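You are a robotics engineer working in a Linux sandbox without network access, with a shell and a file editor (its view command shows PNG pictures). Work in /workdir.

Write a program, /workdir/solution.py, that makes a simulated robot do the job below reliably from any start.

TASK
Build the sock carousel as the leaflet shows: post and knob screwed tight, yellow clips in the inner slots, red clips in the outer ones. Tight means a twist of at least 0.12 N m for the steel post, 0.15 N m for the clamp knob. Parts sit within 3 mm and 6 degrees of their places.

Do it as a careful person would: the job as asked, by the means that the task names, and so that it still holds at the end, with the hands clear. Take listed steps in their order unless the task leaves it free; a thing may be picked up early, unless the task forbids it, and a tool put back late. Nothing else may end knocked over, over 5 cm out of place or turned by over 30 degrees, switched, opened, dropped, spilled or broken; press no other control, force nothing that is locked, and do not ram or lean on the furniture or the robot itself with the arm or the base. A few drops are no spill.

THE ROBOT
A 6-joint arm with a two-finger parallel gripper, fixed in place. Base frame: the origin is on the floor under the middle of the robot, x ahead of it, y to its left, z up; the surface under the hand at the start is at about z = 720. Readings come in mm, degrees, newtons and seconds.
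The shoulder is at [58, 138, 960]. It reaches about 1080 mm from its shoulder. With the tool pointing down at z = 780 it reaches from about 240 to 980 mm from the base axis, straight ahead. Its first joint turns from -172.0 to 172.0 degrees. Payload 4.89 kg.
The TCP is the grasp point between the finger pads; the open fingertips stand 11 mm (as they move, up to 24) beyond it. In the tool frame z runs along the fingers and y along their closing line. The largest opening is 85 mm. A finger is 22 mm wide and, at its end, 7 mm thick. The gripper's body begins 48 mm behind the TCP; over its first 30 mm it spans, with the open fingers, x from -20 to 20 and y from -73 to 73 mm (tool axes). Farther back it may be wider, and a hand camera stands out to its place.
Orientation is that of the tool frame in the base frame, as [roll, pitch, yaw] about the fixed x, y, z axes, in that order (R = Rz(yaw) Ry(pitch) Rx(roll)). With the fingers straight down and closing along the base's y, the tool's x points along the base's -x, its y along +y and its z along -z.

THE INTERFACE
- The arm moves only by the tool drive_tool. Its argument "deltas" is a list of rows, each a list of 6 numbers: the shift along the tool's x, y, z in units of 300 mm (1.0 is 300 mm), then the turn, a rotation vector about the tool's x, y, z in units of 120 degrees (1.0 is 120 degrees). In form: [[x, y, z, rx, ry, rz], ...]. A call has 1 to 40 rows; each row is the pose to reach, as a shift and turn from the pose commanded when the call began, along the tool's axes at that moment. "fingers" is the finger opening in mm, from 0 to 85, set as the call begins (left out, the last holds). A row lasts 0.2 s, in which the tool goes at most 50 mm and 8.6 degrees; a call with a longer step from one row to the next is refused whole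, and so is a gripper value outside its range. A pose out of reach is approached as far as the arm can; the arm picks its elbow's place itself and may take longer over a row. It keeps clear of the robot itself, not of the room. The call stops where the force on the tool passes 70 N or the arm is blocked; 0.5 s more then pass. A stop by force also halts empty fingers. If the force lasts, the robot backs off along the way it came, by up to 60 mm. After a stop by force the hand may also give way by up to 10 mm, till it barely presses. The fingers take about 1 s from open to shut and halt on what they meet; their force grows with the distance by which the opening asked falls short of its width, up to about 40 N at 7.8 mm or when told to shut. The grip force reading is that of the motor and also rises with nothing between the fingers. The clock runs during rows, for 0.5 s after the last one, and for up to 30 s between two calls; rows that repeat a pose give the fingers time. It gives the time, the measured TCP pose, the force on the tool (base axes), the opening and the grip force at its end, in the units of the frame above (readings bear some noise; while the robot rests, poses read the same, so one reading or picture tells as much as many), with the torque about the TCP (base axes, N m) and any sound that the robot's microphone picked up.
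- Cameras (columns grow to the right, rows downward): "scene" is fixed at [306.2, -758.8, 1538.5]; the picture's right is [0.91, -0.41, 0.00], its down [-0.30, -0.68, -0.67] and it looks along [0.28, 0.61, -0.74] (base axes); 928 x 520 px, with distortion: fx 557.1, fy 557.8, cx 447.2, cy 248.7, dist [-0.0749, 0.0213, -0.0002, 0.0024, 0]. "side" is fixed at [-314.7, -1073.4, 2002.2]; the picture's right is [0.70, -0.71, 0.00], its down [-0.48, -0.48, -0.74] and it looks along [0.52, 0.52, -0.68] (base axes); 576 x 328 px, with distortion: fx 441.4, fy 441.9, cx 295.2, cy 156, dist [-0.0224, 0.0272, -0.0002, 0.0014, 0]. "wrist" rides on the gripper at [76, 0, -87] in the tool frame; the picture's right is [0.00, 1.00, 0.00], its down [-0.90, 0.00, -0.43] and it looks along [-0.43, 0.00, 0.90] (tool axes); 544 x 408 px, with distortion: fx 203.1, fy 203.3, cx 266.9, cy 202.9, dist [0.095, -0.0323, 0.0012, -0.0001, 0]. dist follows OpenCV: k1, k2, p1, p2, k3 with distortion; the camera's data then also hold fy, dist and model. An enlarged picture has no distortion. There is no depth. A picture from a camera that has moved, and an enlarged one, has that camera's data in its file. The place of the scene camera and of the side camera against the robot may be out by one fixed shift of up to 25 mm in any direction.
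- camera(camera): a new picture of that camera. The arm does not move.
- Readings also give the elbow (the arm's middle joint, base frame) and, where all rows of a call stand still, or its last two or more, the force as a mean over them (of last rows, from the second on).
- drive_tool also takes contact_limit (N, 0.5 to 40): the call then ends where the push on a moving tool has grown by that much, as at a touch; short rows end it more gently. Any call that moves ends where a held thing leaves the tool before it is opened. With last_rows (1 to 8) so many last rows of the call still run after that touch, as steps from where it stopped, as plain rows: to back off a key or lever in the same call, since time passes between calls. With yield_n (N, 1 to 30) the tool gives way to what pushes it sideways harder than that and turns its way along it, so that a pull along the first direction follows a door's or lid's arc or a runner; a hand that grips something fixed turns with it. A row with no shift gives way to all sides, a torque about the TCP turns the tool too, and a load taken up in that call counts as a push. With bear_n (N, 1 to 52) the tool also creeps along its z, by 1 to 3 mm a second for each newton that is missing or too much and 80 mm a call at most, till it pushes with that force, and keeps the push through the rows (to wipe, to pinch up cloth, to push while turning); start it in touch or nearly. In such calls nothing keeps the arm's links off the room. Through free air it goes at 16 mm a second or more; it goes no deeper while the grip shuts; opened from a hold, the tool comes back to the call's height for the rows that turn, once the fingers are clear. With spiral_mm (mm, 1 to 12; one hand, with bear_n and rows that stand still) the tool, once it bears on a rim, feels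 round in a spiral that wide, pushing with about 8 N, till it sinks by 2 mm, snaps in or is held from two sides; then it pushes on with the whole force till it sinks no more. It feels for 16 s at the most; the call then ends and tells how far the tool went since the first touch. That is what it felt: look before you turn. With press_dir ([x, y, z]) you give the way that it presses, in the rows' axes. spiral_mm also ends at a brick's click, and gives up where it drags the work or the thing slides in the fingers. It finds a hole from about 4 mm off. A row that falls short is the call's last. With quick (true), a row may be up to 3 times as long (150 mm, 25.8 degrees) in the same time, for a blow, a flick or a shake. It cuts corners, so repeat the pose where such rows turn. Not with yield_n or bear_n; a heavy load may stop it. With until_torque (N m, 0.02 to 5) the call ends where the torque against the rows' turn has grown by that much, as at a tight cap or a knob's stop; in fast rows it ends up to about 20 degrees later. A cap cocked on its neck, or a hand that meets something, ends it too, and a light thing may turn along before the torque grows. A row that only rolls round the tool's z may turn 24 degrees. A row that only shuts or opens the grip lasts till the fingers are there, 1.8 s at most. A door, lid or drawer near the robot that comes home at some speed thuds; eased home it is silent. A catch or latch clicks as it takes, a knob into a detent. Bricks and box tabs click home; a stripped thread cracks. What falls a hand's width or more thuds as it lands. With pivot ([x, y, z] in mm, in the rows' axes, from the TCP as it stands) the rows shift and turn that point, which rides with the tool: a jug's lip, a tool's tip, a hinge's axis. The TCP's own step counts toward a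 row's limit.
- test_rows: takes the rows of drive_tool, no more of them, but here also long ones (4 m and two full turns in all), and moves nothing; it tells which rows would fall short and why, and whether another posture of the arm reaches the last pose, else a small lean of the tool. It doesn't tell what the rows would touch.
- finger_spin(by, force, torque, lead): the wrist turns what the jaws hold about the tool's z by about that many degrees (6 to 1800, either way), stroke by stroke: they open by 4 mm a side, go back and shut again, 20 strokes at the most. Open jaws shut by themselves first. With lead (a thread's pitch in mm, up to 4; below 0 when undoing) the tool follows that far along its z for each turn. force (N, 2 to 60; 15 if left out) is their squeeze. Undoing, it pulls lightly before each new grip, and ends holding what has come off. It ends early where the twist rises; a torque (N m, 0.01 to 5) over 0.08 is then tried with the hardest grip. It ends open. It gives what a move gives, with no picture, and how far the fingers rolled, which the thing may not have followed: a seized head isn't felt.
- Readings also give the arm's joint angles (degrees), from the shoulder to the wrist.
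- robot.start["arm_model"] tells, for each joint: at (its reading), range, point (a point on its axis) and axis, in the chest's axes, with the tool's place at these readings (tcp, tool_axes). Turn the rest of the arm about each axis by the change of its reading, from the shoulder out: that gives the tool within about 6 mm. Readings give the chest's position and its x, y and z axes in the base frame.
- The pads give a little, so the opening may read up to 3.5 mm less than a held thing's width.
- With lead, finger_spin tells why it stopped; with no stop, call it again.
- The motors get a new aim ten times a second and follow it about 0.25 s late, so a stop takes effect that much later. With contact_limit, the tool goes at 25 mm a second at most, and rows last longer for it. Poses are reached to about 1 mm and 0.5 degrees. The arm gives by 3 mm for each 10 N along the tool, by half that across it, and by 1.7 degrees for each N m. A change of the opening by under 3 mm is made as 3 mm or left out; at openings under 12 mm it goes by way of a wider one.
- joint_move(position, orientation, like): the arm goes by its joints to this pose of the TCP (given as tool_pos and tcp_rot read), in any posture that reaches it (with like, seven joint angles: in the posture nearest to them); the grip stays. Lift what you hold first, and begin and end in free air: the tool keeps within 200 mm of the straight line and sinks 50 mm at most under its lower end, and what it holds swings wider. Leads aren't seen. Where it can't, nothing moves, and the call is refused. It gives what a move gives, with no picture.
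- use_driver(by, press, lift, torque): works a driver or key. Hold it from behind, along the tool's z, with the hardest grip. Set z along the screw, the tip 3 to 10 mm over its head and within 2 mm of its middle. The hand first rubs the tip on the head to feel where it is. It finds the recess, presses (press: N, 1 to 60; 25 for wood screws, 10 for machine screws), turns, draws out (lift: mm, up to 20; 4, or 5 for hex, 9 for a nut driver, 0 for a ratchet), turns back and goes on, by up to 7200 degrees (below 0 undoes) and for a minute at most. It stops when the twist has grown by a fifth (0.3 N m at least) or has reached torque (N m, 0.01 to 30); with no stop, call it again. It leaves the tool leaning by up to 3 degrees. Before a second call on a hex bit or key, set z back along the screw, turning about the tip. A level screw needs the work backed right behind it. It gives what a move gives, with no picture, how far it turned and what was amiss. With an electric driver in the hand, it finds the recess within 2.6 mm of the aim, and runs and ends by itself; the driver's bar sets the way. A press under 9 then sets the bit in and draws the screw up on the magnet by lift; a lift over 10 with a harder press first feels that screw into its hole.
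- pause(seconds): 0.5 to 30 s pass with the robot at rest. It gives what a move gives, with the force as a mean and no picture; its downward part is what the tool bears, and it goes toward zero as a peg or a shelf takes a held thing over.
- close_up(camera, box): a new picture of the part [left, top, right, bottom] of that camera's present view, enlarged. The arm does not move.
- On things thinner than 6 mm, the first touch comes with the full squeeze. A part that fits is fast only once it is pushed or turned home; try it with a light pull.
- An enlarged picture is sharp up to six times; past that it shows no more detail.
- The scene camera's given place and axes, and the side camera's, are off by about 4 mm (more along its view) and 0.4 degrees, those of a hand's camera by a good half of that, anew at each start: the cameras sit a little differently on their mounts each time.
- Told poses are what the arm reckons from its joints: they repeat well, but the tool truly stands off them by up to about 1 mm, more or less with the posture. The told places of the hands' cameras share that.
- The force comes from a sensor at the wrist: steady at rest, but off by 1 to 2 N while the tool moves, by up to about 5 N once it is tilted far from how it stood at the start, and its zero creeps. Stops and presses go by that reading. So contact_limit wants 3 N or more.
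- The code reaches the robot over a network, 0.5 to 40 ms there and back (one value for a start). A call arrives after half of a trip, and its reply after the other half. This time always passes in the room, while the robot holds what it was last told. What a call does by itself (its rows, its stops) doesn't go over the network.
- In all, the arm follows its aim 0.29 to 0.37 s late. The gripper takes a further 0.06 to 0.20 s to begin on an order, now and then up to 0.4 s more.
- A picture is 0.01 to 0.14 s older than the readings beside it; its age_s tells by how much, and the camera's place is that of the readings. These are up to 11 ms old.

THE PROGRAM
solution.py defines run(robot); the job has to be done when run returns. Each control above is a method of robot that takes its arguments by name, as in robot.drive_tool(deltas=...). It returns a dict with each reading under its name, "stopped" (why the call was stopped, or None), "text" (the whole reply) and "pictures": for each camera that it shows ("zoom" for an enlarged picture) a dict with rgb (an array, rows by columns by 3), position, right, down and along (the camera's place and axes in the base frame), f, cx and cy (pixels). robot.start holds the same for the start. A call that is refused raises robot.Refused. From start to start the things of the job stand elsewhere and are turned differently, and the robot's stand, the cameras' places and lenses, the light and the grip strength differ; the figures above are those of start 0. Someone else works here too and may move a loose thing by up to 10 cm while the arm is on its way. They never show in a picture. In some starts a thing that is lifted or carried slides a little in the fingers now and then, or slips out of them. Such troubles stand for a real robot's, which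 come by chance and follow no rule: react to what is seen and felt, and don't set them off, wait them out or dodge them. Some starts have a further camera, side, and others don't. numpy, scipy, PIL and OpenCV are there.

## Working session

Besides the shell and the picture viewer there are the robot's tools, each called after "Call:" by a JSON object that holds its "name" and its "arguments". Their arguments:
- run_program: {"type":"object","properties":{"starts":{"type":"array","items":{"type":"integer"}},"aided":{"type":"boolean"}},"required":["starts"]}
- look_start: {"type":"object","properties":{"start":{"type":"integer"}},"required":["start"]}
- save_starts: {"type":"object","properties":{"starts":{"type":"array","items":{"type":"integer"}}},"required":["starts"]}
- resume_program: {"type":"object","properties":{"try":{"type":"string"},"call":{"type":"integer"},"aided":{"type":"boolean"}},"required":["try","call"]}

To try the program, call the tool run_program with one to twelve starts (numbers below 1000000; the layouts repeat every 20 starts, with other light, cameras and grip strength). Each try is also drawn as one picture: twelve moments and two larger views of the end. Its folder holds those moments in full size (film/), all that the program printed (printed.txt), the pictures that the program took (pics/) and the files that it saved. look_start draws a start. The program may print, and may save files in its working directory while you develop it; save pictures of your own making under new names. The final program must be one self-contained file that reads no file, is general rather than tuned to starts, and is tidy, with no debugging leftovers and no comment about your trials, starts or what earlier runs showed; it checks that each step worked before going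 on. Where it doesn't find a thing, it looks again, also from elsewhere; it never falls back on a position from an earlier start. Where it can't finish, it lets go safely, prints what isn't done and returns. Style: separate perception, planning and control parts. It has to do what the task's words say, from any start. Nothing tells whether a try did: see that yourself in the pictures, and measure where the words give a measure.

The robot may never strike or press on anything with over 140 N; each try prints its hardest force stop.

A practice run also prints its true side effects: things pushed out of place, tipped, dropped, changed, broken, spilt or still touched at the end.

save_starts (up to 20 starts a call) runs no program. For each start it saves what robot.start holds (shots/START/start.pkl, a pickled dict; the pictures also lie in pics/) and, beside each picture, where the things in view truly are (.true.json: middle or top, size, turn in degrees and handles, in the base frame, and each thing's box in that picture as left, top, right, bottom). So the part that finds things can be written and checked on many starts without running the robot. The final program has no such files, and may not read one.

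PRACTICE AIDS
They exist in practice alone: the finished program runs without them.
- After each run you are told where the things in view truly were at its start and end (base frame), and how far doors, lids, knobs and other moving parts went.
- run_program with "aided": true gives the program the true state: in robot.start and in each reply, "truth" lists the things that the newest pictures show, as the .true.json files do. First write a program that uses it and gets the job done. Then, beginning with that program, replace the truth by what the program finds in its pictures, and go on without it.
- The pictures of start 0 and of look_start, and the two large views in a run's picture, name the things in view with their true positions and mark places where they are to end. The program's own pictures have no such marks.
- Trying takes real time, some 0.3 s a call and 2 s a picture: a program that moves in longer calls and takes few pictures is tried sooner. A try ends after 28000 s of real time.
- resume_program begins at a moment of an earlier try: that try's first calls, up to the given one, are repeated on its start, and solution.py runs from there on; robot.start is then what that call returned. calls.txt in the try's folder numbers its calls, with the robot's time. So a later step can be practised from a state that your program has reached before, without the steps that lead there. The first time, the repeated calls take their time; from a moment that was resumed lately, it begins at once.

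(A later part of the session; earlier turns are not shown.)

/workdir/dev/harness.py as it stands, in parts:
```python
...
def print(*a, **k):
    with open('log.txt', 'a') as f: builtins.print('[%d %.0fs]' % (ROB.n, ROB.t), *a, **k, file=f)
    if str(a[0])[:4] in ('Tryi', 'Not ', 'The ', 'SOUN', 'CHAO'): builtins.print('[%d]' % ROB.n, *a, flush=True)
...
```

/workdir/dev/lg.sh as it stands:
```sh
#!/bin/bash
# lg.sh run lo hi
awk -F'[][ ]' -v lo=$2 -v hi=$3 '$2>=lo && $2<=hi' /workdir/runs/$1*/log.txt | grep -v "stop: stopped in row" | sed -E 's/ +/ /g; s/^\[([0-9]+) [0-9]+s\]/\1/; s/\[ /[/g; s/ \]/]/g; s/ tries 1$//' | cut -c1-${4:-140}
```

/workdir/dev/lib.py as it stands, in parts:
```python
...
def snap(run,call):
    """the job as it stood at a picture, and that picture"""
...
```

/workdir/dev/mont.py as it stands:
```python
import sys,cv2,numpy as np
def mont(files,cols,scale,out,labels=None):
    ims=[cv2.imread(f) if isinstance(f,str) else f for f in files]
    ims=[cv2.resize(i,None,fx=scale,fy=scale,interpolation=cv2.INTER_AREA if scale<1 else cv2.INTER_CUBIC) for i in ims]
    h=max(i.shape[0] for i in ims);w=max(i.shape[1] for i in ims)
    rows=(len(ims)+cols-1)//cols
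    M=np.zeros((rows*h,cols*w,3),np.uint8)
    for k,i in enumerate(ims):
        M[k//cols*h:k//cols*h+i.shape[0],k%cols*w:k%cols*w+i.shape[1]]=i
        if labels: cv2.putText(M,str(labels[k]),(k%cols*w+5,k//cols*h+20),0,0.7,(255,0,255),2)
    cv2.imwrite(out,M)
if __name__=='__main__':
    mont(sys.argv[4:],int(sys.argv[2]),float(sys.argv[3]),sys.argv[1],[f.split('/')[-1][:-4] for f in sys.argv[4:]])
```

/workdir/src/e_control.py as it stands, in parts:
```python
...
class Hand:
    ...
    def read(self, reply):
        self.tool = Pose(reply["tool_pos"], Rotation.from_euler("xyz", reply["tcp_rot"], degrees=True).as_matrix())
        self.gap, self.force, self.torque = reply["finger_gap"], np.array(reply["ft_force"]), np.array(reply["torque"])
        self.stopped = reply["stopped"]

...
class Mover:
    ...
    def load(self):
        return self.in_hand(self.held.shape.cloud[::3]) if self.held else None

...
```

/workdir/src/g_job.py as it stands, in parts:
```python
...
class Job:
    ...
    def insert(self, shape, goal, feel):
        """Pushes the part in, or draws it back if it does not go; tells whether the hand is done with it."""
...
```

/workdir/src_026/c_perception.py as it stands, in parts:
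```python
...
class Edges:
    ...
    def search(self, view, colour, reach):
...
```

View /tmp/m.png

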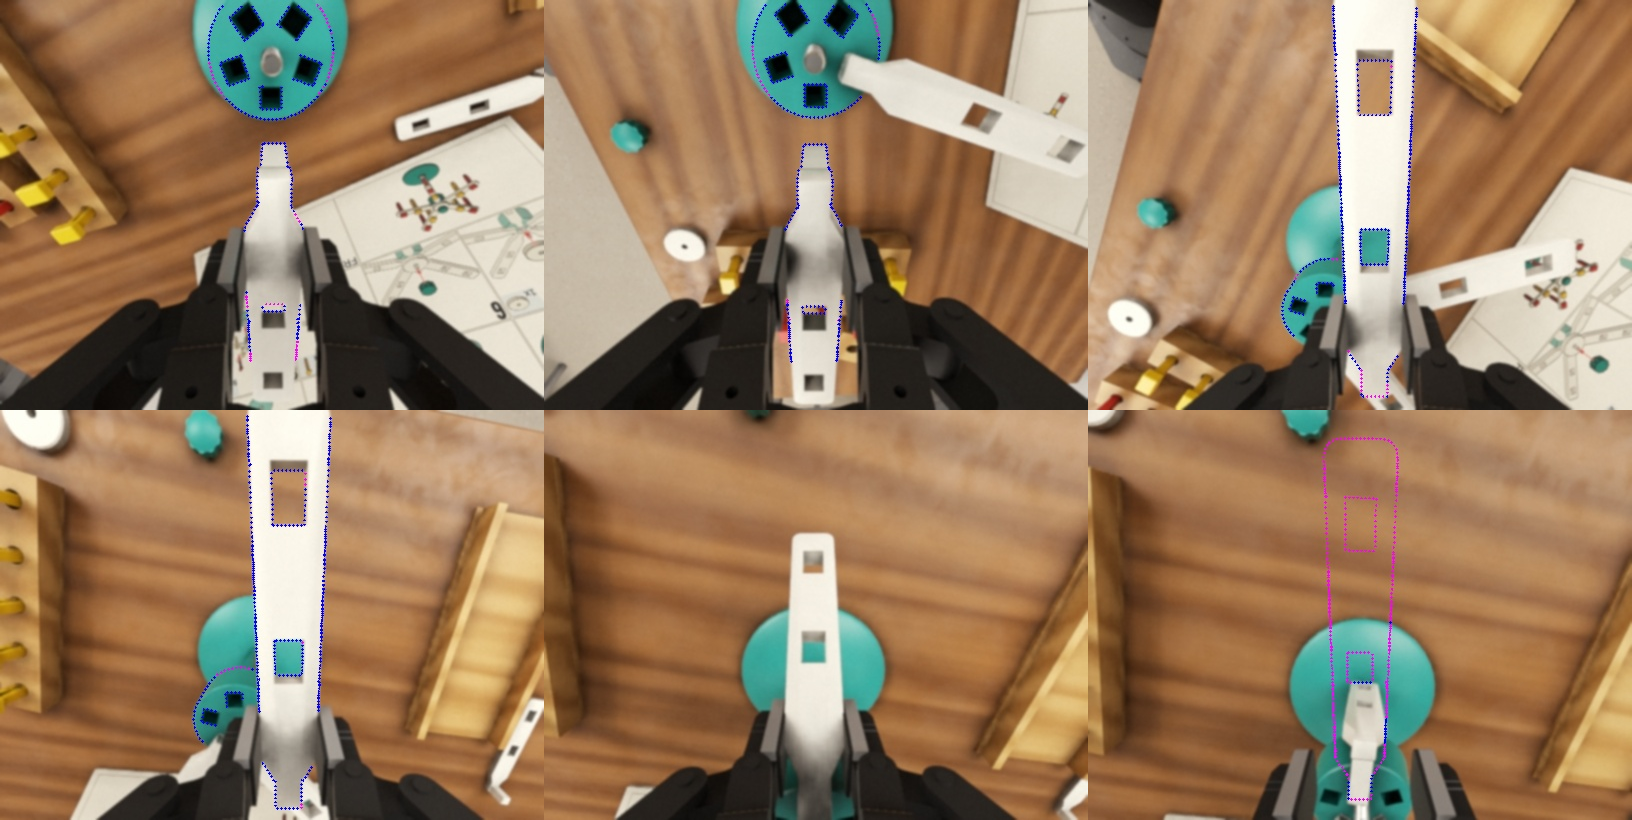

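```bash
cd /workdir && sed -n 1,330p src/c_perception.py
```

```text
# ======================================================================================
# Perception
# ======================================================================================
class Lens:
    """What is learnt about the hand camera: its colour cast and how it truly sits on its mount."""

    def __init__(self):
        self.correction, self.gain, self.table_tone = Pose(), np.ones(3, np.float32), 38.0

    def balance(self, views):
        pixels = np.vstack([view.smooth[::3, ::3].reshape(-1, 3) for view in views])
        pale = pixels[(pixels.min(1) > 0.72 * pixels.max(1)) & (abs(pixels.max(1) - 195) < 52)]
        if len(pale) > 200:
            self.gain = 1 / np.median(pale / pale.mean(1, keepdims=True), axis=0)
        hue, strength, value = cv2.cvtColor(pixels[None] * self.gain, cv2.COLOR_RGB2HSV)[0].T
        brown = (abs(hue - 30) < 15) & (strength > 0.35) & (value > 60)
        if brown.any():
            self.table_tone = float(np.median((hue + 20 * strength)[brown]))
        for view in views:
            view.shares.clear()

    def share(self, rgb, colour):
        """How well each pixel goes with a colour, from 0 to 1."""
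        hue, strength, value = cv2.split(cv2.cvtColor(rgb * self.gain, cv2.COLOR_RGB2HSV))
        hue, tone = np.where(hue > 300, hue - 360, hue), hue + 20 * strength - self.table_tone
        teal = ramp(abs(hue - 172), 55, 35) * ramp(strength, 0.15, 0.28) * ramp(value, 15, 30)
        brown = ramp(abs(hue - 32), 24, 18) * ramp(strength, 0.15, 0.25) * ramp(value, 20, 40)
        yellow = ramp(hue + 30 * strength, 62, 67) * ramp(hue, 36, 42) * ramp(hue, 85, 72) * ramp(value, 35, 55)
        return {"teal": lambda: teal,
                "white": lambda: ramp(strength, 0.36, 0.2) * ramp(value, 60, 100),
                "grey": lambda: ramp(strength, 0.45, 0.25),
                "yellow": lambda: yellow * ramp(strength, 0.3, 0.4),
                "red": lambda: ramp(abs(hue - 1), 18, 12) * ramp(strength, 0.32, 0.45) * ramp(value, 35, 55),
                "wood": lambda: brown * ramp(tone, 3.5, 6.5) * ramp(strength, 0.28, 0.36) * (1 - yellow),
                "table": lambda: brown * ramp(strength, 0.26, 0.36) * (1 - yellow)}[colour]()


class View:
    """One enlarged picture of the hand camera, with the hand as it stood."""

    def __init__(self, picture, lens, tool, gap):
        u, _, v = np.linalg.svd(np.column_stack([picture["right"], picture["down"], picture["along"]]))
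        self.told, self.lens, self.tool, self.gap = Pose(picture["position"], u @ v), lens, tool, gap
        self.focus, self.centre = picture["f"], np.array([picture["cx"], picture["cy"]])
        self.smooth = cv2.GaussianBlur(np.asarray(picture["rgb"], np.float32), (0, 0), 0.8)
        self.size = np.array(self.smooth.shape[1::-1])
        self.shares, self.screen, self.blockers = {}, None, []

    @property
    def camera(self):
        return self.told @ self.lens.correction

    def share(self, colour):
        if colour not in self.shares:
            self.shares[colour] = self.lens.share(self.smooth, colour).astype(np.float32)
        return self.shares[colour]

    def project(self, points, camera=None):
        seen = (camera or self.camera).inv()(points)
        return seen[..., :2] / np.maximum(seen[..., 2:], 5.0) * self.focus + self.centre

    def shows(self, points, camera=None, border=4):
        """Which points lie in the picture, and not behind the fingers or anything else that is known to hide them."""
        pixels = self.project(points, camera)
        shown = ((pixels > border) & (pixels < self.size - border - 1)).all(1)
        if self.screen is not None:
            column, row = np.clip(np.round(pixels), 0, self.size - 1).astype(int).T
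            shown &= self.screen[row, column] == 0
        for thing in self.blockers:
            shown &= ~thing.hides(self.told.p, points)
        return shown & ~behind_hand(self.tool.inv()(points), self.gap)

    def outlines(self, shape, pose, camera=None, above=-np.inf):
        """The mask of a thing in this picture, and the corners that bound each of its solids."""
        mask, loops = np.zeros(self.size[::-1], np.uint8), []
        for solid in shape.solids:
            points = np.maximum(pose(solid), (-np.inf, -np.inf, above))
            pixels = np.clip(self.project(points, camera), -5000, 5000)
            order = cv2.convexHull(pixels.astype(np.float32), returnPoints=False)[:, 0]
            cv2.fillConvexPoly(mask, np.round(pixels[order] * 16).astype(np.int32), 1, shift=4)
            loops.append(points[order])
        return mask, loops

    def screen_off(self, shape, pose, above=-np.inf):
        """Leaves out the pixels that a nearer thing covers, or its part above a height."""
        mask = cv2.dilate(self.outlines(shape, pose, above=above)[0], np.ones((7, 7), np.uint8))
        self.screen = mask if self.screen is None else self.screen | mask

    def sample(self, image, pixels):
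        pixels = pixels.astype(np.float32)
        return cv2.remap(image, pixels[..., 0], pixels[..., 1], cv2.INTER_LINEAR, borderMode=cv2.BORDER_REPLICATE)


class Edges:
    """Points on a thing's outline and rims in one view, and how far off the picture's edges lie from them."""

    def __init__(self, view, camera, shape, colour, pose, reach, floor):
        self.camera = camera
        mask, loops = view.outlines(shape, pose, camera)
        facing = unit(camera.p - pose(shape.centre)) @ pose.R[:, 2]
        rims = [pose(rim) for rim in shape.rims if facing * np.sign(rim[0, 2] - shape.centre[2]) > 0.3]
        spots = [self.spread(view, loop, number >= len(loops)) for number, loop in enumerate(loops + rims)]
        points, normals, on_rim = (np.concatenate(column) for column in zip(*spots))
        pixels = view.project(points, camera)
        column, row = np.clip(np.round(pixels + 2.2 * normals), 0, view.size - 1).astype(int).T
        keep = (on_rim | (mask[row, column] == 0)) & view.shows(points, camera) & (points[:, 2] > floor)
        self.points, self.pixels, self.normals, self.on_rim = points[keep], pixels[keep], normals[keep], on_rim[keep]
        self.offset = self.weight = self.inside = self.blended = np.zeros(0)
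        if keep.any():
            self.search(view, colour, reach)
        seen = camera.inv()(self.points)
        across = np.column_stack([self.normals, -(self.normals * seen[:, :2]).sum(1) / seen[:, 2]])
        self.pull = (across * view.focus / seen[:, 2:]) @ camera.R.T

    def spread(self, view, loop, is_rim):
        """Evenly spaced points round a loop, with normals that point away from the material."""
        pixels = np.clip(view.project(loop, self.camera), -5000, 5000)
        sides = np.roll(pixels, -1, 0) - pixels
        lengths = np.linalg.norm(sides, axis=1) + 1e-9
        marks = np.arange(1.0, lengths.sum(), max(4.0, lengths.sum() / 200))
        side = np.searchsorted(np.cumsum(lengths), marks)
        share = 1 - (np.cumsum(lengths)[side] - marks) / lengths[side]
        normals = (sides[:, ::-1] * (1, -1) / lengths[:, None])[side]
        normals *= np.sign((normals * (pixels[side] - pixels.mean(0))).sum(1, keepdims=True)) * (-1 if is_rim else 1)
        return loop[side] + share[:, None] * (np.roll(loop, -1, 0) - loop)[side], normals, np.full(len(side), is_rim)

    def search(self, view, colour, reach):
        step = 0.5 if reach < 8 else 1.0
        one, count = int(1 / step), int((reach + 2.5) / step)
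        along = np.arange(-count, count + 1) * step
        line = self.pixels[:, None] + along[:, None] * self.normals[:, None]
        rgb = view.sample(view.smooth, line)
        drop = np.roll(rgb, one, 1) - np.roll(rgb, -one, 1)
        slope = np.linalg.norm(drop, axis=2)
        inside, outside = np.ones_like(slope), np.zeros_like(slope)
        if colour != MIRROR:
            share = view.sample(view.share(colour), line)
            slope[self.on_rim] = np.maximum(drop[self.on_rim].sum(2), 0) / 1.7
            inside, outside = np.roll(share, 2 * one, 1), np.roll(share, -2 * one, 1) * ~self.on_rim[:, None]
        before, after = np.roll(slope, 1, 1), np.roll(slope, -1, 1)
        score = ramp(slope, 3, 22) * inside * (1 - 0.75 * outside) * (slope >= before) * (slope >= after)
        best = np.argmax(score * np.exp(-0.5 * (along / reach) ** 2) * (abs(along) <= reach), axis=1)
        at = np.arange(len(best)), best
        bend = np.minimum(before[at] - 2 * slope[at] + after[at], -1e-6)
        self.offset = along[best] + step * np.clip(0.5 * (before[at] - after[at]) / bend, -1, 1)
        self.weight = score[at] * (abs(along[best]) <= reach)
        self.inside, self.blended = inside[:, count], (inside * outside)[:, count]

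    def motion(self, frame):
        """How the points move along their normals, per mm and degree of a shift and turn in a frame."""
        lever = np.radians(np.cross(self.points - frame.p, self.pull))
        return np.hstack([self.pull @ frame.R, lever @ frame.R])

    @property
    def matched(self):
        return (self.weight > 0.15) & (abs(self.offset) < 1.5)

    @property
    def lopsidedness(self):
        return np.linalg.norm(self.normals[self.matched].mean(0) - self.normals.mean(0)) if self.matched.any() else 1.0


class Fit(Thing):
    """The pose that best lays a shape's edges onto those of some views.

    slack says how far the guess may be off (three shifts, three turns) in the anchor's frame, reach how far
    edges are looked for; what lies below floor is hidden, and rim_trust weighs rims against the outline.
    seen is the length of the outline in view, support the share of it that was found (less if all lies on one
    side), and merit ranks rival fits to the same views.
    """
    MOUNT_SLACK = np.array([2.0, 2.0, 2.5, 0.25, 0.25, 0.25])
    ARM_SLACK = 0.3

    def __init__(self, shape, guess, views, slack, anchor=None, reach=6.0, floor=-np.inf, calibrate=False,
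                 shaded=False, rim_trust=1.0):
        super().__init__(shape, guess)
        self.rim_trust = rim_trust
        self.colour = "grey" if shaded and shape.colour == "white" else shape.colour
        self.views, self.floor, self.anchor = views, floor, anchor or level_frame(shape, guess)
        self.mount, self.cameras = Pose(), [view.camera for view in views]
        loose = np.repeat([self.ARM_SLACK] * (len(views) - 1) + [self.ARM_SLACK if calibrate else 0.0], 3)
        self.slack = np.maximum(np.concatenate([slack, self.MOUNT_SLACK * calibrate, loose]), 1e-3)
        self.moved = np.zeros(len(self.slack))
        for span in np.geomspace(max(reach, 1.0), 0.5, 5 + int(reach > 4) + int(reach > 10)):
            self.improve(self.edges(span))
        self.found = self.edges(0.5)
        self.seen = sum(len(edges.offset) for edges in self.found)
        matched = sum(edges.matched.sum() for edges in self.found)
        unclear = sum((edges.blended * ~edges.matched).sum() for edges in self.found)
        missed = self.seen - matched - 0.6 * unclear
        self.support, self.merit = matched / (matched + missed + 3), matched - 1.5 * missed
        self.support *= 1 - 0.5 * ramp(min(edges.lopsidedness for edges in self.found), 0.45, 0.8)

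    def edges(self, span):
        return [Edges(view, camera, self.shape, self.colour, self.pose,
                      np.clip(span * view.focus / np.linalg.norm(self.middle - camera.p), 2.5, 50), self.floor)
                for view, camera in zip(self.views, self.cameras)]

    def improve(self, found):
        rows = []
        for number, edges in enumerate(found):
            block = np.zeros((len(edges.offset), len(self.slack)))
            block[:, :6], block[:, 6:12] = edges.motion(self.anchor), -edges.motion(edges.camera)
            block[:, 12 + 3 * number:15 + 3 * number] = block[:, 6:9]
            rows.append(block)
        rows = np.vstack(rows)
        offset, trust, on_rim = (np.concatenate([getattr(edges, key) for edges in found])
                                 for key in ("offset", "weight", "on_rim"))
        if trust.sum() < 2:
            return
        trust = trust * np.where(on_rim, self.rim_trust, 1)
        step, widest = np.zeros(len(self.slack)), max(np.percentile(abs(offset[trust > 0]), 80), 1.0)
        for scale in np.geomspace(1.5 * widest, max(widest / 3, 0.9), 4):
            weight = trust / (1 + ((offset - rows @ step) / scale) ** 2) ** 2 / (1 + 0.5 * scale) ** 2
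            step = np.linalg.solve(rows.T @ (rows * weight[:, None]) + np.diag(self.slack ** -2),
                                   rows.T @ (weight * offset) - self.moved / self.slack ** 2)
        self.moved += step
        self.pose = self.anchor @ twist(step) @ self.anchor.inv() @ self.pose
        self.anchor = self.anchor.shifted(self.anchor.R @ step[:3])
        self.mount = self.mount @ twist(step[6:12])
        self.cameras = [camera @ twist(step[6:12]) @ Pose(shift)
                        for camera, shift in zip(self.cameras, step[12:].reshape(-1, 3))]


def best_fit(fits):
    return max(fits, key=lambda fit: fit.merit, default=None)


def level_frame(shape, pose):
    """A level frame in the middle of a thing, with x under the thing's own x."""
    return upright(pose(shape.centre), pose.yaw)


class Plan:
    """The views of a survey, laid onto level planes and seen from straight above."""
    CELL = 2.5

    def __init__(self, views, level, middle, radius):
        self.views, self.level, self.maps = views, level, {}
        steps = np.arange(-radius, radius, self.CELL)
        self.grid = np.stack(np.meshgrid(middle[0] + steps, middle[1] + steps), -1)

    def map(self, colour, height):
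        """The colour's share on a plane, from the view that looks most steeply; NaN where none shows it."""
        height = 10 * round(height / 10)
        if (colour, height) not in self.maps:
            points = np.dstack([self.grid, np.full(self.grid.shape[:2], self.level + height)])
            result, steepest = np.full(points.shape[:2], np.nan, np.float32), np.zeros(points.shape[:2])
            for view in self.views:
                pixels, rays = view.project(points), view.camera.p - points
                steep = rays[..., 2] / np.linalg.norm(rays, axis=2)
                better = ((pixels > 1) & (pixels < view.size - 2)).all(2) & (steep > steepest)
                better[better] = view.shows(points[better], border=1)
                result[better], steepest[better] = view.sample(view.share(colour), pixels)[better], steep[better]
            self.maps[colour, height] = result
        return self.maps[colour, height]

    def stencil(self, shape, pose):
        """A filter that answers 1 to the shape's plan on an empty ground."""
        half = int(shape.radius / self.CELL) + 7
        inner = np.zeros((2 * half + 1, 2 * half + 1), np.uint8)
        for solid in shape.solids:
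            hull = cv2.convexHull((pose(solid)[:, :2] / self.CELL + half).astype(np.float32))
            cv2.fillConvexPoly(inner, np.round(hull * 16).astype(np.int32), 1, shift=4)
        away = ndimage.distance_transform_edt(~ndimage.binary_fill_holes(inner)) * self.CELL
        ring = (away > 5) & (away < 15)
        return (inner / inner.sum() - ring / ring.sum()).astype(np.float32)

    def spots(self, shape, rest, allowed, count, least=0.25):
        """The likeliest poses of a shape that rests in a given way."""
        heights = rest(shape.corners)[:, 2]
        shares = np.nan_to_num(self.map(shape.colour, heights.min() if shape is POST_TOP else 0.85 * heights.max()))
        standing = shape.is_round and abs(rest.R[2, 2]) > 0.99
        yaws = [0] if standing else np.arange(0, 360 if shape is POST_GLEAM else 180, np.clip(700 / shape.radius, 5, 20))
        scores = np.stack([cv2.filter2D(shares, -1, self.stencil(shape, upright((0, 0, 0), yaw) @ rest),
                                        borderType=cv2.BORDER_CONSTANT) for yaw in yaws])
        score = scores.max(0) * allowed
        apart = int(max(11, 0.5 * shape.radius / self.CELL))
        peaks = np.argwhere((score == ndimage.maximum_filter(score, apart)) & (score > least))
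        peaks = sorted(map(tuple, peaks), key=lambda peak: -score[peak])[:count]
        return [upright((*self.grid[peak], self.level), yaws[scores[(slice(None), *peak)].argmax()]) for peak in peaks]

    def table(self):
        """The outline of the table top, as far as it is seen."""
        brown = ndimage.binary_opening(self.map("table", 0) > 0.5, iterations=6)
        labels, count = ndimage.label(brown)
        if not count:
            return None
        points = self.grid[labels == np.bincount(labels[brown]).argmax()]
        return cv2.convexHull(points.astype(np.float32))[:, 0]

    def within(self, outline, margin):
        mask = np.zeros(self.grid.shape[:2], np.uint8)
        cv2.fillConvexPoly(mask, np.round((outline - self.grid[0, 0]) / self.CELL).astype(np.int32), 1)
        return (ndimage.distance_transform_edt(mask) - ndimage.distance_transform_edt(1 - mask)) * self.CELL > -margin

    def covered(self, things):
        mask = np.zeros(self.grid.shape[:2], np.uint8)
        for thing in things:
            if thing.middle[2] < self.level + 100:
                corners = (thing.pose(thing.shape.corners)[:, :2] - self.grid[0, 0]) / self.CELL
                cv2.fillConvexPoly(mask, cv2.convexHull(np.round(corners).astype(np.int32)), 1)
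        return mask > 0

    def leaflet(self, table):
        """The leaflet's pose, from the long straight edge on which it stands."""
        brown = self.map("table", 0) > 0.5
        sheet = ndimage.binary_opening(ndimage.binary_closing(self.map("white", 0) > 0.5, iterations=2), iterations=8)
        edge = self.grid[sheet & ndimage.binary_dilation(brown, iterations=2) & self.within(table, -25)]
        best = 80, None
        for yaw in np.arange(-50, 50, 0.5):
            local = edge @ rotation(yaw * Z)[:2, :2]
            depth = densest(local[:, 0], 7)
            row = local[abs(local[:, 0] - depth) < 3.6, 1]
            row = row[abs(row - densest(row, 440)) < 221]
            if len(row) > best[0]:
                middle = depth * heading(yaw) + np.percentile(row, [1, 99]).mean() * heading(yaw + 90)
                best = len(row), upright(middle + self.level * Z, yaw)
        return best[1]


def densest(values, width):
    """The middle of the window that holds the most values."""
    values = np.sort(values)
    if not len(values):
        return 0.0
    return values[np.argmax(np.searchsorted(values, values + width) - np.arange(len(values)))] + width / 2
```

```bash
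cd /workdir && dev/lg.sh 027_start95 345 445 150 | grep -v "stock\|find_turn"; sed -n 330,450p src/c_perception.py
```

```text
345 move err [0.34 -0.21 -0.08] F [0.7 0.3 0.1] gap 31.7
348 held yellow clip sup 0.90 n100 shift [-0.4 -0.7 -0.7] turn [-1. -0.4 -0.1]
350 held yellow clip sup 0.86 n76 shift [18.5 3.6 -17.6] turn [3.1 -16.9 -0.] tries 37
350 fitted arm sup 0.91 n261 shift [-0.6 1.7 0.4] turn [-0.1 0.2 -0.]
350 WAIT shifted [4.48 38.74 5.] lean 27
352 held yellow clip sup 0.83 n80 shift [-1.2 0.8 -1.] turn [0.3 0.4 -0.]
352 fitted arm sup 0.84 n247 shift [-0.3 0.8 0.8] turn [-0.3 -0. 0.3]
354 move err [0.12 -0.38 40.5] F [0.8 0.9 3.8] gap 18.0
356 move err [0.62 0.05 41.05] F [0.3 1.8 4.3] gap 18.0
358 WAIT shifted [4.86 38.7 5.] lean 28
360 held yellow clip sup 0.78 n82 shift [0.3 -0.1 -0.3] turn [-0.1 -0.1 0.1] tries 37
360 fitted arm sup 0.83 n243 shift [0.5 0.1 0.1] turn [-0.1 -0.1 0.1]
362 move err [-0.31 -0.65 40.32] F [0.6 0.9 3.8] gap 18.0
364 move err [0.66 0.7 40.76] F [0.5 2.2 4.5] gap 18.0
366 WAIT shifted [5.63 38.59 5.] lean 28
368 held yellow clip sup 0.88 n82 shift [-0.1 0.1 -0.2] turn [0. 0. 0.1]
368 fitted arm sup 0.83 n243 shift [-0.2 -0.2 0.] turn [-0. -0.1 0.1]
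370 move err [-0.21 -0.16 40.32] F [0.7 1.3 3.6] gap 18.0
372 move err [0.39 0.32 40.92] F [0.6 1.8 3.8] gap 18.0
374 WAIT shifted [6.38 38.48 5.] lean 28
376 held yellow clip sup 0.88 n80 shift [-0.1 0.1 0.1] turn [-0. 0. -0.1]
376 fitted arm sup 0.85 n244 shift [-0. -0. -0.1] turn [0. -0. 0.]
378 move err [-0.02 -0.7 40.34] F [0.9 1.1 3.7] gap 18.0
380 move err [0.28 0.29 40.88] F [0.8 2.5 4.5] gap 18.0
382 Trying again, since the yellow clip does not go in.
406 WAIT shifted [6.34 38.48 5.] lean 28
408 held yellow clip sup 0.82 n81 shift [0.2 0.3 -0.2] turn [0.2 -0.1 0.1]
408 fitted arm sup 0.84 n240 shift [0.2 0. 0.] turn [-0. -0. -0.]
410 move err [-0.25 -0.77 39.88] F [0.3 1.8 3.3] gap 18.0
412 move err [0.48 0.2 40.71] F [0.6 2.2 3.8] gap 18.0
414 WAIT shifted [6.46 38.46 5.] lean 28
416 held yellow clip sup 0.87 n80 shift [-0.2 -0.5 0.1] turn [-0.3 0.1 0.1]
416 fitted arm sup 0.84 n240 shift [0.3 -0.2 0.4] turn [-0.1 -0. 0.4]
418 move err [-0.06 -0.21 40.09] F [0.1 1.2 3.] gap 18.0
420 move err [0.27 0.2 40.69] F [0.3 1.7 4.1] gap 18.0
422 WAIT shifted [6.63 38.43 5.] lean 28
424 held yellow clip sup 0.85 n80 shift [-0. -0.1 -0.1] turn [-0. 0. -0.2]
424 fitted arm sup 0.83 n245 shift [0.1 -0. -0.2] turn [0.1 -0.1 -0.1]
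426 move err [-0.11 -0.27 40.2] F [0.6 1. 3.7] gap 18.0
428 move err [0.29 0.36 40.78] F [0.5 1.3 4.2] gap 18.0
430 WAIT shifted [7.38 38.29 5.] lean 28
432 held yellow clip sup 0.82 n81 shift [0.1 0.5 0.] turn [0.3 -0.1 0.]
432 fitted arm sup 0.85 n240 shift [-0.1 0.2 0.1] turn [-0.1 -0. -0.]
434 move err [0.09 -0.37 39.69] F [0.7 1.3 3.1] gap 18.0
436 move err [0.09 0.71 40.33] F [0. 1.5 3.7] gap 18.0
438 Trying again, since the yellow clip does not go in.
440 held yellow clip sup 0.97 n110 shift [-11.9 -7.8 23.4] turn [-9.2 15. -0.5] tries 37
442 move err [0.14 -0.16 0.45] F [0.5 0.1 0.6] gap 18.0


def views_of(views, shape, pose, count=2):
    """The views that show the most of a thing, the best one last."""
    def worth(view):
        ray = view.camera.p - pose(shape.centre)
        return view.shows(pose(shape.corners)).mean() ** 2 * unit(ray)[2] * view.focus / np.linalg.norm(ray)

    best = sorted(views, key=worth)[-count:]
    return [view for view in best if worth(view) >= 0.25 * worth(best[-1])]


def resting_poses(shape, spot, rests):
    """The poses of a thing on a spot, over some ways to rest and the turns that look alike from afar."""
    return [spot @ upright((0, 0, 0), turn) @ rest for rest in rests
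            for turn in (shape.trials if rest.tilt < 15 else (0, 90, 180, 270) if shape.radius < 35 else (0, 180))]


def fit_resting(shape, spot, rests, views):
    """The best fit of a thing near a spot on the table; one that is long, or out of its usual attitude and not
    well matched, may be propped up on something."""
    views = views_of(views, shape, spot @ rests[0])
    floor = spot.p[2] + RACK_TOP if rests[0] is IN_RACK else -np.inf

    def best(lifts, slack):
        fits = [Fit(shape, guess, views, slack, reach=10, floor=floor)
                for lift in lifts for guess in resting_poses(shape, spot.shifted(lift * Z), rests)]
        return best_fit([fit for fit in fits if fit.cloud[:, 2].min() > spot.p[2] - 9] or fits)

    if shape in (ARM, POST_GLEAM):
        return best((0, 18), (15, 15, 15, 2, 12, 15) if shape is ARM else (15, 15, 15, 10, 10, 15))
    fit = best([0], (15, 15, 1, 0.5, 0.5, 15))
    if 0.2 < fit.support < 0.7 and shape in PARTS and rests[0] is not shape.rests[0]:
        return best_fit([fit, best((8, 30), (15, 15, 12, 10, 10, 15))])
    return fit


def fit_loose(thing, views):
    """A new measure of a loose thing, near where it was seen."""
    shape, pose = thing.look, thing.pose
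    floor = pose.p[2] - IN_RACK.p[2] + RACK_TOP if shape in CLIP_SLOTS and pose.tilt < 30 else -np.inf
    slack = (8, 8, 4, 2, 4, 8) if shape is ARM else (8, 8, 1.5, 1, 1, 8 * bool(shape.period or pose.tilt > 30))
    best = Fit(shape, pose, views, slack, reach=7, floor=floor)
    if best.support < 0.85:
        guesses = [pose.turned(turn * pose.R[:, 2], about=thing.middle) for turn in shape.trials]
        best = best_fit([best] + [Fit(shape, guess, views, slack, reach=12, floor=floor) for guess in guesses])
    return best


def fit_anyhow(first, views, level):
    """Goes on from a first fit, with views from two sides, to a thing that may lie any way up and on anything."""
    shape, pose = first.shape, first.pose
    if shape is ARM:
        guesses = [pose @ Pose().turned(roll * X, about=-5 * Z) for roll in range(30, 360, 30)]
        guesses += [guess.turned(180 * Z, about=first.middle) for guess in guesses[2::3] + [pose]]
    else:
        rests = [rest for rest in shape.rests if rest is not IN_RACK]
        guesses = [guess for lift in (0, 13)
                   for guess in resting_poses(shape, upright((*first.middle[:2], level + lift), pose.yaw), rests)]
    fits = [Fit(shape, guess, views, (12, 12, 12, 12, 12, 12), reach=12) for guess in guesses]
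    again = [Fit(shape, pose, views, (10, 10, 10, 8, 8, 8), reach=reach, floor=first.floor) for reach in (5, 14)]
    best = best_fit(again + [fit for fit in fits if fit.cloud[:, 2].min() > level - 6])
    return best if best.merit > best_fit(again).merit + 0.03 * best.seen else best_fit(again)


def fit_held(shape, guess, view, floor):
    """The fit of a thing between the fingers, where it may have slid down and swung."""
    pads = view.tool @ Pose((finger_tip(view.gap) - 8) * Z)
    across = pads.R[:, 1]
    slack = np.array((3, 0.7, 3, 0.7, 3, 4 * bool(shape.period) if shape.is_round else 0.7))
    kept = Fit(shape, guess, [view], slack, pads, 4, floor, shaded=True)
    if kept.support > 0.8:
        return kept
    guesses = (guess.shifted(slide * (across[2] * across - Z)).turned(swing * across, about=pads.p)
               for slide in (0, 6, 13, 21) for swing in (0, 8, -8, 16, -16, 26, -26, 38, -38))
    slid = best_fit(Fit(shape, guess, [view], 1.5 * slack, pads, 6, floor, shaded=True) for guess in guesses)
    return slid if slid.merit > kept.merit + 0.15 * kept.seen and slid.support > 0.75 else kept


def detect(plan, shape, rests, allowed, count, known=(), least=0.45, doubted=(), former=()):
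    """Up to count fits of different things of one shape, none of them where a known thing of that colour is."""
    taken = [thing for thing in known if thing.shape.colour == shape.colour.replace("grey", "white")]
    racks = [thing for thing in known if thing.shape is RACK]
    spots = [(spot, rests if shape is ARM else [rest]) for rest in (rests[:1] if shape is ARM else rests)
             for spot in plan.spots(shape, rest, allowed & ~plan.covered(taken), count + 3)]
    fits = [fit_resting(shape, *spot, plan.views) for spot in spots + [(thing.pose, [Pose()]) for thing in former]]
    for fit in fits:
        if fit.floor > -np.inf and not any(box_distance(rack.pose.inv()(fit.cloud), RACK.boxes) < 0 for rack in racks):
            fit.support -= 0.2
    chosen = []
    for fit in ranked(fits, doubted):
        in_view = max(view.shows(fit.cloud[::5]).mean() for view in fit.views) > 0.5
        if in_view and fit.seen > 24 and fit.support > least and not any(overlap(fit, other) for other in chosen + taken):
            chosen.append(fit)
    return chosen[:count]


def detect_post(plan, allowed, known, doubted, anywhere):
    """The post: in a stand if no view tells against that, or else standing or lying anywhere."""
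    guesses = [upright(stand.pose.p) @ IN_STAND for stand in known if stand.shape is STAND]
    fits = [Fit(POST_TOP, guess, views_of(plan.views, POST_TOP, guess), (5, 5, 1, 0.5, 0.5, 0), reach=8)
            for guess in guesses]
    fits = [fit for fit in fits
            if fit.support > 0.35 or fit.seen < 20 and not any(overlap(fit, other) for other in doubted)]
    if anywhere and not fits:
        fits = [fit for look in (POST_TOP, POST_GLEAM)
                for fit in detect(plan, look, look.rests, allowed, 1, known, 0.5, doubted)]
    return ranked(fits, doubted)[:1]


def ranked(fits, doubted):
    """The likeliest first; those in a place where a close look has found nothing come late."""
    return sorted(fits, key=lambda fit: 0.3 * any(overlap(fit, other) for other in doubted) - fit.support)


def overlap(one, other):
    """Whether two sightings claim the same room."""
    apart = cKDTree(other.cloud).query(one.cloud[::3])[0]
    return (apart < 7).mean() > 0.35
```

```bash
cd /workdir && dev/lg.sh 027_start101 225 375 150 | grep -v "move err\|held arm\|loose arm"; cat > /tmp/sp.py <<'EOF'
import glob,re,numpy as np
for d in sorted(glob.glob('/workdir/runs/0[12]*')):
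    try: L=open(d+'/log.txt').read().split('\n')
    except: continue
    step=''
    for i,l in enumerate(L):
        if 'STEP' in l: step=l.split('STEP ')[1]
        if 'SPIRAL' in l and step=='fit the arm' and 'tcp_rot' in l:
            v=np.array(re.search(r'SPIRAL \[([^\]]*)\]',l).group(1).split(),float); yaw=float(re.search(r'tcp_rot: \[([^\]]*)\]',l).group(1).split(',')[2]); a=np.radians(yaw)
            n=[re.search(r' n(\d+)',m).group(1) for m in L[i-6:i] if 'fitted hub' in m]
            print(d.split('/')[-1],'tool x %.1f y %.1f z %.1f'%(v[0]*np.cos(a)+v[1]*np.sin(a),-v[0]*np.sin(a)+v[1]*np.cos(a),v[2]),n)
EOF
python3 /tmp/sp.py
```

```text
228 anyhow arm sup 0.98 n503 shift [0.1 0.5 -26.] turn [-83.6 -158.9 -3.2] tries 17
233 anyhow arm sup 0.99 n639 shift [-0.1 0.1 -0.2] turn [0.3 0.2 0.] tries 17
234 route arm [707.1 236.6 760.7] yaw -117.7 tilt 1.3 cost 2.4 at [33. 0. 11.] lean 1/1 j6 124/143 open 38 0.0s
238 anyhow arm sup 0.91 n565 shift [-0.2 -0.5 25.8] turn [83.6 159.2 3.1] tries 17
239 route arm [707.4 236.3 750.3] yaw -117.7 tilt 179.1 cost 11.4 at [44. 0. -16.] lean 46/45 j6 -65/-46 open 38 VIA [645. 372. 723.7] yaw 90.0 tilt 9
243 anyhow arm sup 0.98 n508 shift [0.1 0.6 -26.] turn [-83.6 -158.9 -3.2] tries 17
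244 route arm [707.3 236.9 760.4] yaw -117.8 tilt 1.2 cost 2.4 at [33. 0. 11.] lean 1/1 j6 124/143 open 38 0.0s
248 anyhow arm sup 0.92 n560 shift [-0.2 -0.5 25.7] turn [83.7 159.2 2.9] tries 17
249 route arm [707.3 236.4 750.1] yaw -117.7 tilt 179.1 cost 11.4 at [44. 0. -16.] lean 46/45 j6 -65/-46 open 38 VIA [645. 372. 723.7] yaw 90.0 tilt 9
253 anyhow arm sup 0.98 n505 shift [0.1 0.5 -26.] turn [-83.5 -158.9 -3.2] tries 17
254 route arm [707. 237. 760.3] yaw -117.7 tilt 1.2 cost 2.4 at [33. 0. 11.] lean 1/1 j6 124/143 open 38 0.0s
258 anyhow arm sup 0.93 n555 shift [-0.3 -0.5 25.7] turn [83.5 159. 3.] tries 17
259 route arm [707.2 236.4 750.1] yaw -117.7 tilt 179.0 cost 11.4 at [44. 0. -16.] lean 46/45 j6 -65/-46 open 38 VIA [645. 372. 723.7] yaw 90.0 tilt 9
263 anyhow arm sup 0.97 n508 shift [0.1 0.6 -26.] turn [-83.6 -158.9 -3.2] tries 17
264 route arm [707.3 237.1 760.4] yaw -117.7 tilt 1.2 cost 2.4 at [33. 0. 11.] lean 1/1 j6 124/143 open 38 0.0s
268 anyhow arm sup 0.92 n555 shift [-0.2 -0.4 25.8] turn [83.5 159.1 3.] tries 17
269 route arm [707.5 236.3 750.3] yaw -117.7 tilt 179.0 cost 11.4 at [44. 0. -16.] lean 46/45 j6 -65/-46 open 38 VIA [645. 372. 723.7] yaw 90.0 tilt 9
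273 anyhow arm sup 0.98 n509 shift [0.2 0.6 -26.1] turn [-83.5 -158.8 -3.2] tries 17
274 route arm [707.4 237. 760.4] yaw -117.7 tilt 1.2 cost 2.4 at [33. 0. 11.] lean 1/1 j6 124/143 open 38 0.0s
278 anyhow arm sup 0.93 n555 shift [-0.3 -0.5 25.8] turn [83.5 158.9 3.1] tries 17
279 route arm [707.6 236.2 750.4] yaw -117.7 tilt 179.0 cost 11.4 at [44. 0. -16.] lean 46/45 j6 -65/-46 open 38 VIA [645. 372. 723.7] yaw 90.0 tilt 9
283 anyhow arm sup 0.98 n505 shift [0.1 0.6 -26.] turn [-83.5 -158.7 -3.1] tries 17
284 route arm [707.1 237.1 760.4] yaw -117.7 tilt 1.2 cost 2.4 at [33. 0. 11.] lean 1/1 j6 124/143 open 38 0.0s
288 anyhow arm sup 0.91 n557 shift [-0.3 -0.5 25.7] turn [-83.6 -159.2 -3.2] tries 17
289 route arm [707.4 236.3 750.2] yaw -117.7 tilt 179.1 cost 11.4 at [44. 0. -16.] lean 46/45 j6 -65/-46 open 38 VIA [645. 372. 723.7] yaw 90.0 tilt 9
293 anyhow arm sup 0.97 n509 shift [0.1 0.5 -26.] turn [-83.6 -159. -3.2] tries 17
294 Trying again, since no arm can be picked up.
318 find_turn True -0.2
318 stock True {'arm': 1, 'cover': 1, 'yellow clip': 5, 'red clip': 5, 'knob': 1} 6.1s level 718.7
318 route arm [707.4 236.4 761.4] yaw -117.7 tilt 1.2 cost 2.5 at [33. 0. 11.] lean 1/1 j6 124/143 open 38 0.0s
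322 anyhow arm sup 0.90 n548 shift [0.2 -0.3 -0.2] turn [-0.5 -0.9 -0.] tries 17
329 fitted hub sup 0.87 n62 shift [0.5 -0. -0.1] turn [0.1 0.2 0.8]
336 fitted arm sup 0.99 n312 shift [-0.2 0.1 -1.7] turn [0.4 -1.5 -0.2]
336 STEP fit the cover
336 route cover [606.7 -309.7 718.5] yaw 0.9 tilt 0.1 cost 1.7 at [0. 0. 23.] lean 0/0 j6 2/15 open 70 3.3s
338 loose cover sup 0.99 n233 shift [-0. 0.6 -0.] turn [-0.2 -0.1 0.]
342 held cover sup 0.91 n202 shift [0.4 1.3 -0.6] turn [-0.1 -0.1 0.]
344 held cover sup 0.81 n190 shift [0.3 -0.3 -0.6] turn [-0.1 -0.2 0.]
344 fitted post's top sup 0.87 n24 shift [-0.1 0.1 0.] turn [-0. 0. 0.]
349 fitted cover sup 0.96 n200 shift [-0.5 0.1 0.2] turn [-0.5 -0.7 0.]
349 STEP fit the knob
349 route knob [585.9 13.9 719.9] yaw 29.0 tilt 0.1 cost 0.4 at [0. 0. 29.] lean 0/0 j6 -6/0 open 47 0.3s
351 loose knob sup 0.93 n182 shift [-0.4 0.6 -0.1] turn [0. 0.2 1.3]
353 anyhow knob sup 0.95 n351 shift [0. 0. -0.] turn [-0.1 -0. -0.1] tries 22
358 held knob sup 0.87 n185 shift [-0.8 1. -0.4] turn [0. -0.5 0.3]
360 held knob sup 0.91 n122 shift [0. 0.2 -0.] turn [0.1 0.3 -0.2]
360 fitted cover sup 0.96 n145 shift [-0.5 0.1 0.1] turn [-0. -0. 0.]
366 fitted knob sup 0.87 n184 shift [0.7 -0.1 0.9] turn [0.2 0.5 0.4]
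366 STEP screw the knob tight
368 fitted knob sup 0.97 n189 shift [0.1 -0.6 1.3] turn [-0. -0. 0.3]
371 roll asked 324 off by 0.0 ran T [-0.01 -0.05 0.02] F [0.5 3.2 -0.5]
375 roll asked 324 off by 0.2 ran T [-0.08 -0.05 0.03] F [-0.5 2. -1.]
015_start3 tool x 1.3 y -0.1 z -27.2 []
015_start3 tool x 2.3 y -2.5 z -25.0 []
017_start22 tool x 1.9 y -0.6 z -28.3 ['198']
017_start38 tool x -1.5 y -4.2 z -7.1 ['158']
017_start38 tool x -1.1 y 0.2 z -3.5 ['173', '164']
017_start38 tool x -3.4 y 0.9 z -3.9 ['156']
017_start38 tool x 0.5 y -2.3 z -12.3 ['132']
017_start38 tool x 1.4 y -2.7 z -10.9 ['139']
020_start50 tool x 4.4 y 0.9 z -28.8 ['51']
020_start54 tool x 1.6 y 0.7 z -27.0 ['68']
020_start55 tool x 1.5 y -0.4 z -27.5 ['173']
020_start61 tool x 1.8 y -0.2 z -27.5 ['50']
021_start77 tool x 1.8 y 3.6 z -29.0 ['174']
021_start77 tool x -2.7 y 2.8 z -27.8 ['164']
021_start77 tool x -1.1 y -0.2 z -28.2 ['121']
026_start88 tool x 1.9 y -0.7 z -26.1 ['191']
026_start90 tool x 1.4 y -1.2 z -26.6 ['174']
026_start90 tool x 2.8 y 1.0 z -27.0 ['56']
027_start109 tool x 1.4 y 0.4 z -28.4 ['187']
027_start109 tool x -3.1 y 0.3 z -28.5 ['136']
027_start109 tool x 6.6 y 0.3 z -46.4 ['50']
027_start94 tool x -1.0 y 1.4 z -27.5 ['190']
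027_start94 tool x 3.1 y -0.6 z -27.7 ['50']
```

```bash
cd /workdir && ls runs/027_start101/o02{3[3-9],4[0-4]}* ; python3 - <<'EOF'
import sys,glob
sys.path.insert(0,'/workdir/dev')
from mont import mont
d='/workdir/runs/027_start101/'; e='/workdir/runs/027_start95/'
fs=[glob.glob(d+p)[0] for p in ('o0238_anyhow*','o0238_anyside*','o0243_anyhow*')]+[glob.glob(e+p)[0] for p in ('o0350*','o0352*','o0440*')]
mont(fs,3,1.0,'/tmp/m.png')
EOF
cat > /tmp/bias.py <<'EOF'
import glob,re,pickle,numpy as np
np.set_printoptions(precision=2,suppress=True)
rows=[]
for d in sorted(glob.glob('/workdir/runs/02[067]*')):
    try: f=open(d+'/snap.pkl','rb')
    except: continue
    S={}
    while True:
        try: x=pickle.load(f); S[x[0]]=x
        except EOFError: break
    L=open(d+'/log.txt').read().split('\n'); step=''
    for i,l in enumerate(L):
        if 'STEP' in l: step=l.split('STEP ')[1]
        if step=='fit the arm' and 'fitted hub' in l:
            c=int(l[1:].split()[0]); n=int(re.search(r' n(\d+)',l).group(1))
            for m in L[i+1:i+4]:
                if 'move err' in m and c in S:
                    e,F=[np.array(x.split(),float) for x in re.search(r'move err \[([^\]]*)\] F \[([^\]]*)\]',m).groups()]
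                    R=S[c][2]; a=np.arctan2(R[1,0],R[0,0]); T=np.array([[np.cos(a),np.sin(a),0],[-np.sin(a),np.cos(a),0],[0,0,1]])
                    lean=np.degrees(np.arccos(-R[2,2])); ahead=(S[c][4][2][:,0]@[1,0,0])<0
                    rows.append((ahead,lean,*(T@e),*(T@F))); break
rows=np.array(rows)
for ahead in (1,0):
    r=rows[(rows[:,0]==ahead)&(rows[:,1]<25)]; ok=r[:,4]<5
    print('hub ahead' if ahead else 'hub behind',len(r),'in',ok.sum(),'mean',r[ok,2:].mean(0),'sd',r[ok,2:].std(0)); print('   missed mean',r[~ok,2:].mean(0),r[~ok,2:].std(0))
r=rows[rows[:,1]>=25]; print('lean',len(r),(r[:,4]<5).sum())
EOF
python3 /tmp/bias.py
```

```text
runs/027_start101/o0233_anyhow.jpg
runs/027_start101/o0233_anyside.jpg
runs/027_start101/o0236_loose.jpg
runs/027_start101/o0238_anyhow.jpg
runs/027_start101/o0238_anyside.jpg
runs/027_start101/o0241_loose.jpg
runs/027_start101/o0243_anyhow.jpg
runs/027_start101/o0243_anyside.jpg
hub ahead 152 in 124 mean [ 0.1  -0.01  2.86 -0.07  0.    0.83] sd [0.33 0.31 0.58 0.65 0.62 0.66]
   missed mean [-0.16  0.14 27.09  0.29  0.05 -0.34] [0.43 0.56 3.97 0.71 0.55 0.69]
hub behind 29 in 14 mean [-0.12 -0.2   2.01  0.47  0.14  0.58] sd [0.27 0.25 0.53 0.81 0.39 0.73]
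   missed mean [-0.87 -0.51 29.32 -1.12 -0.21 -0.46] [0.98 0.41 4.99 2.47 0.51 1.08]
lean 13 5
```

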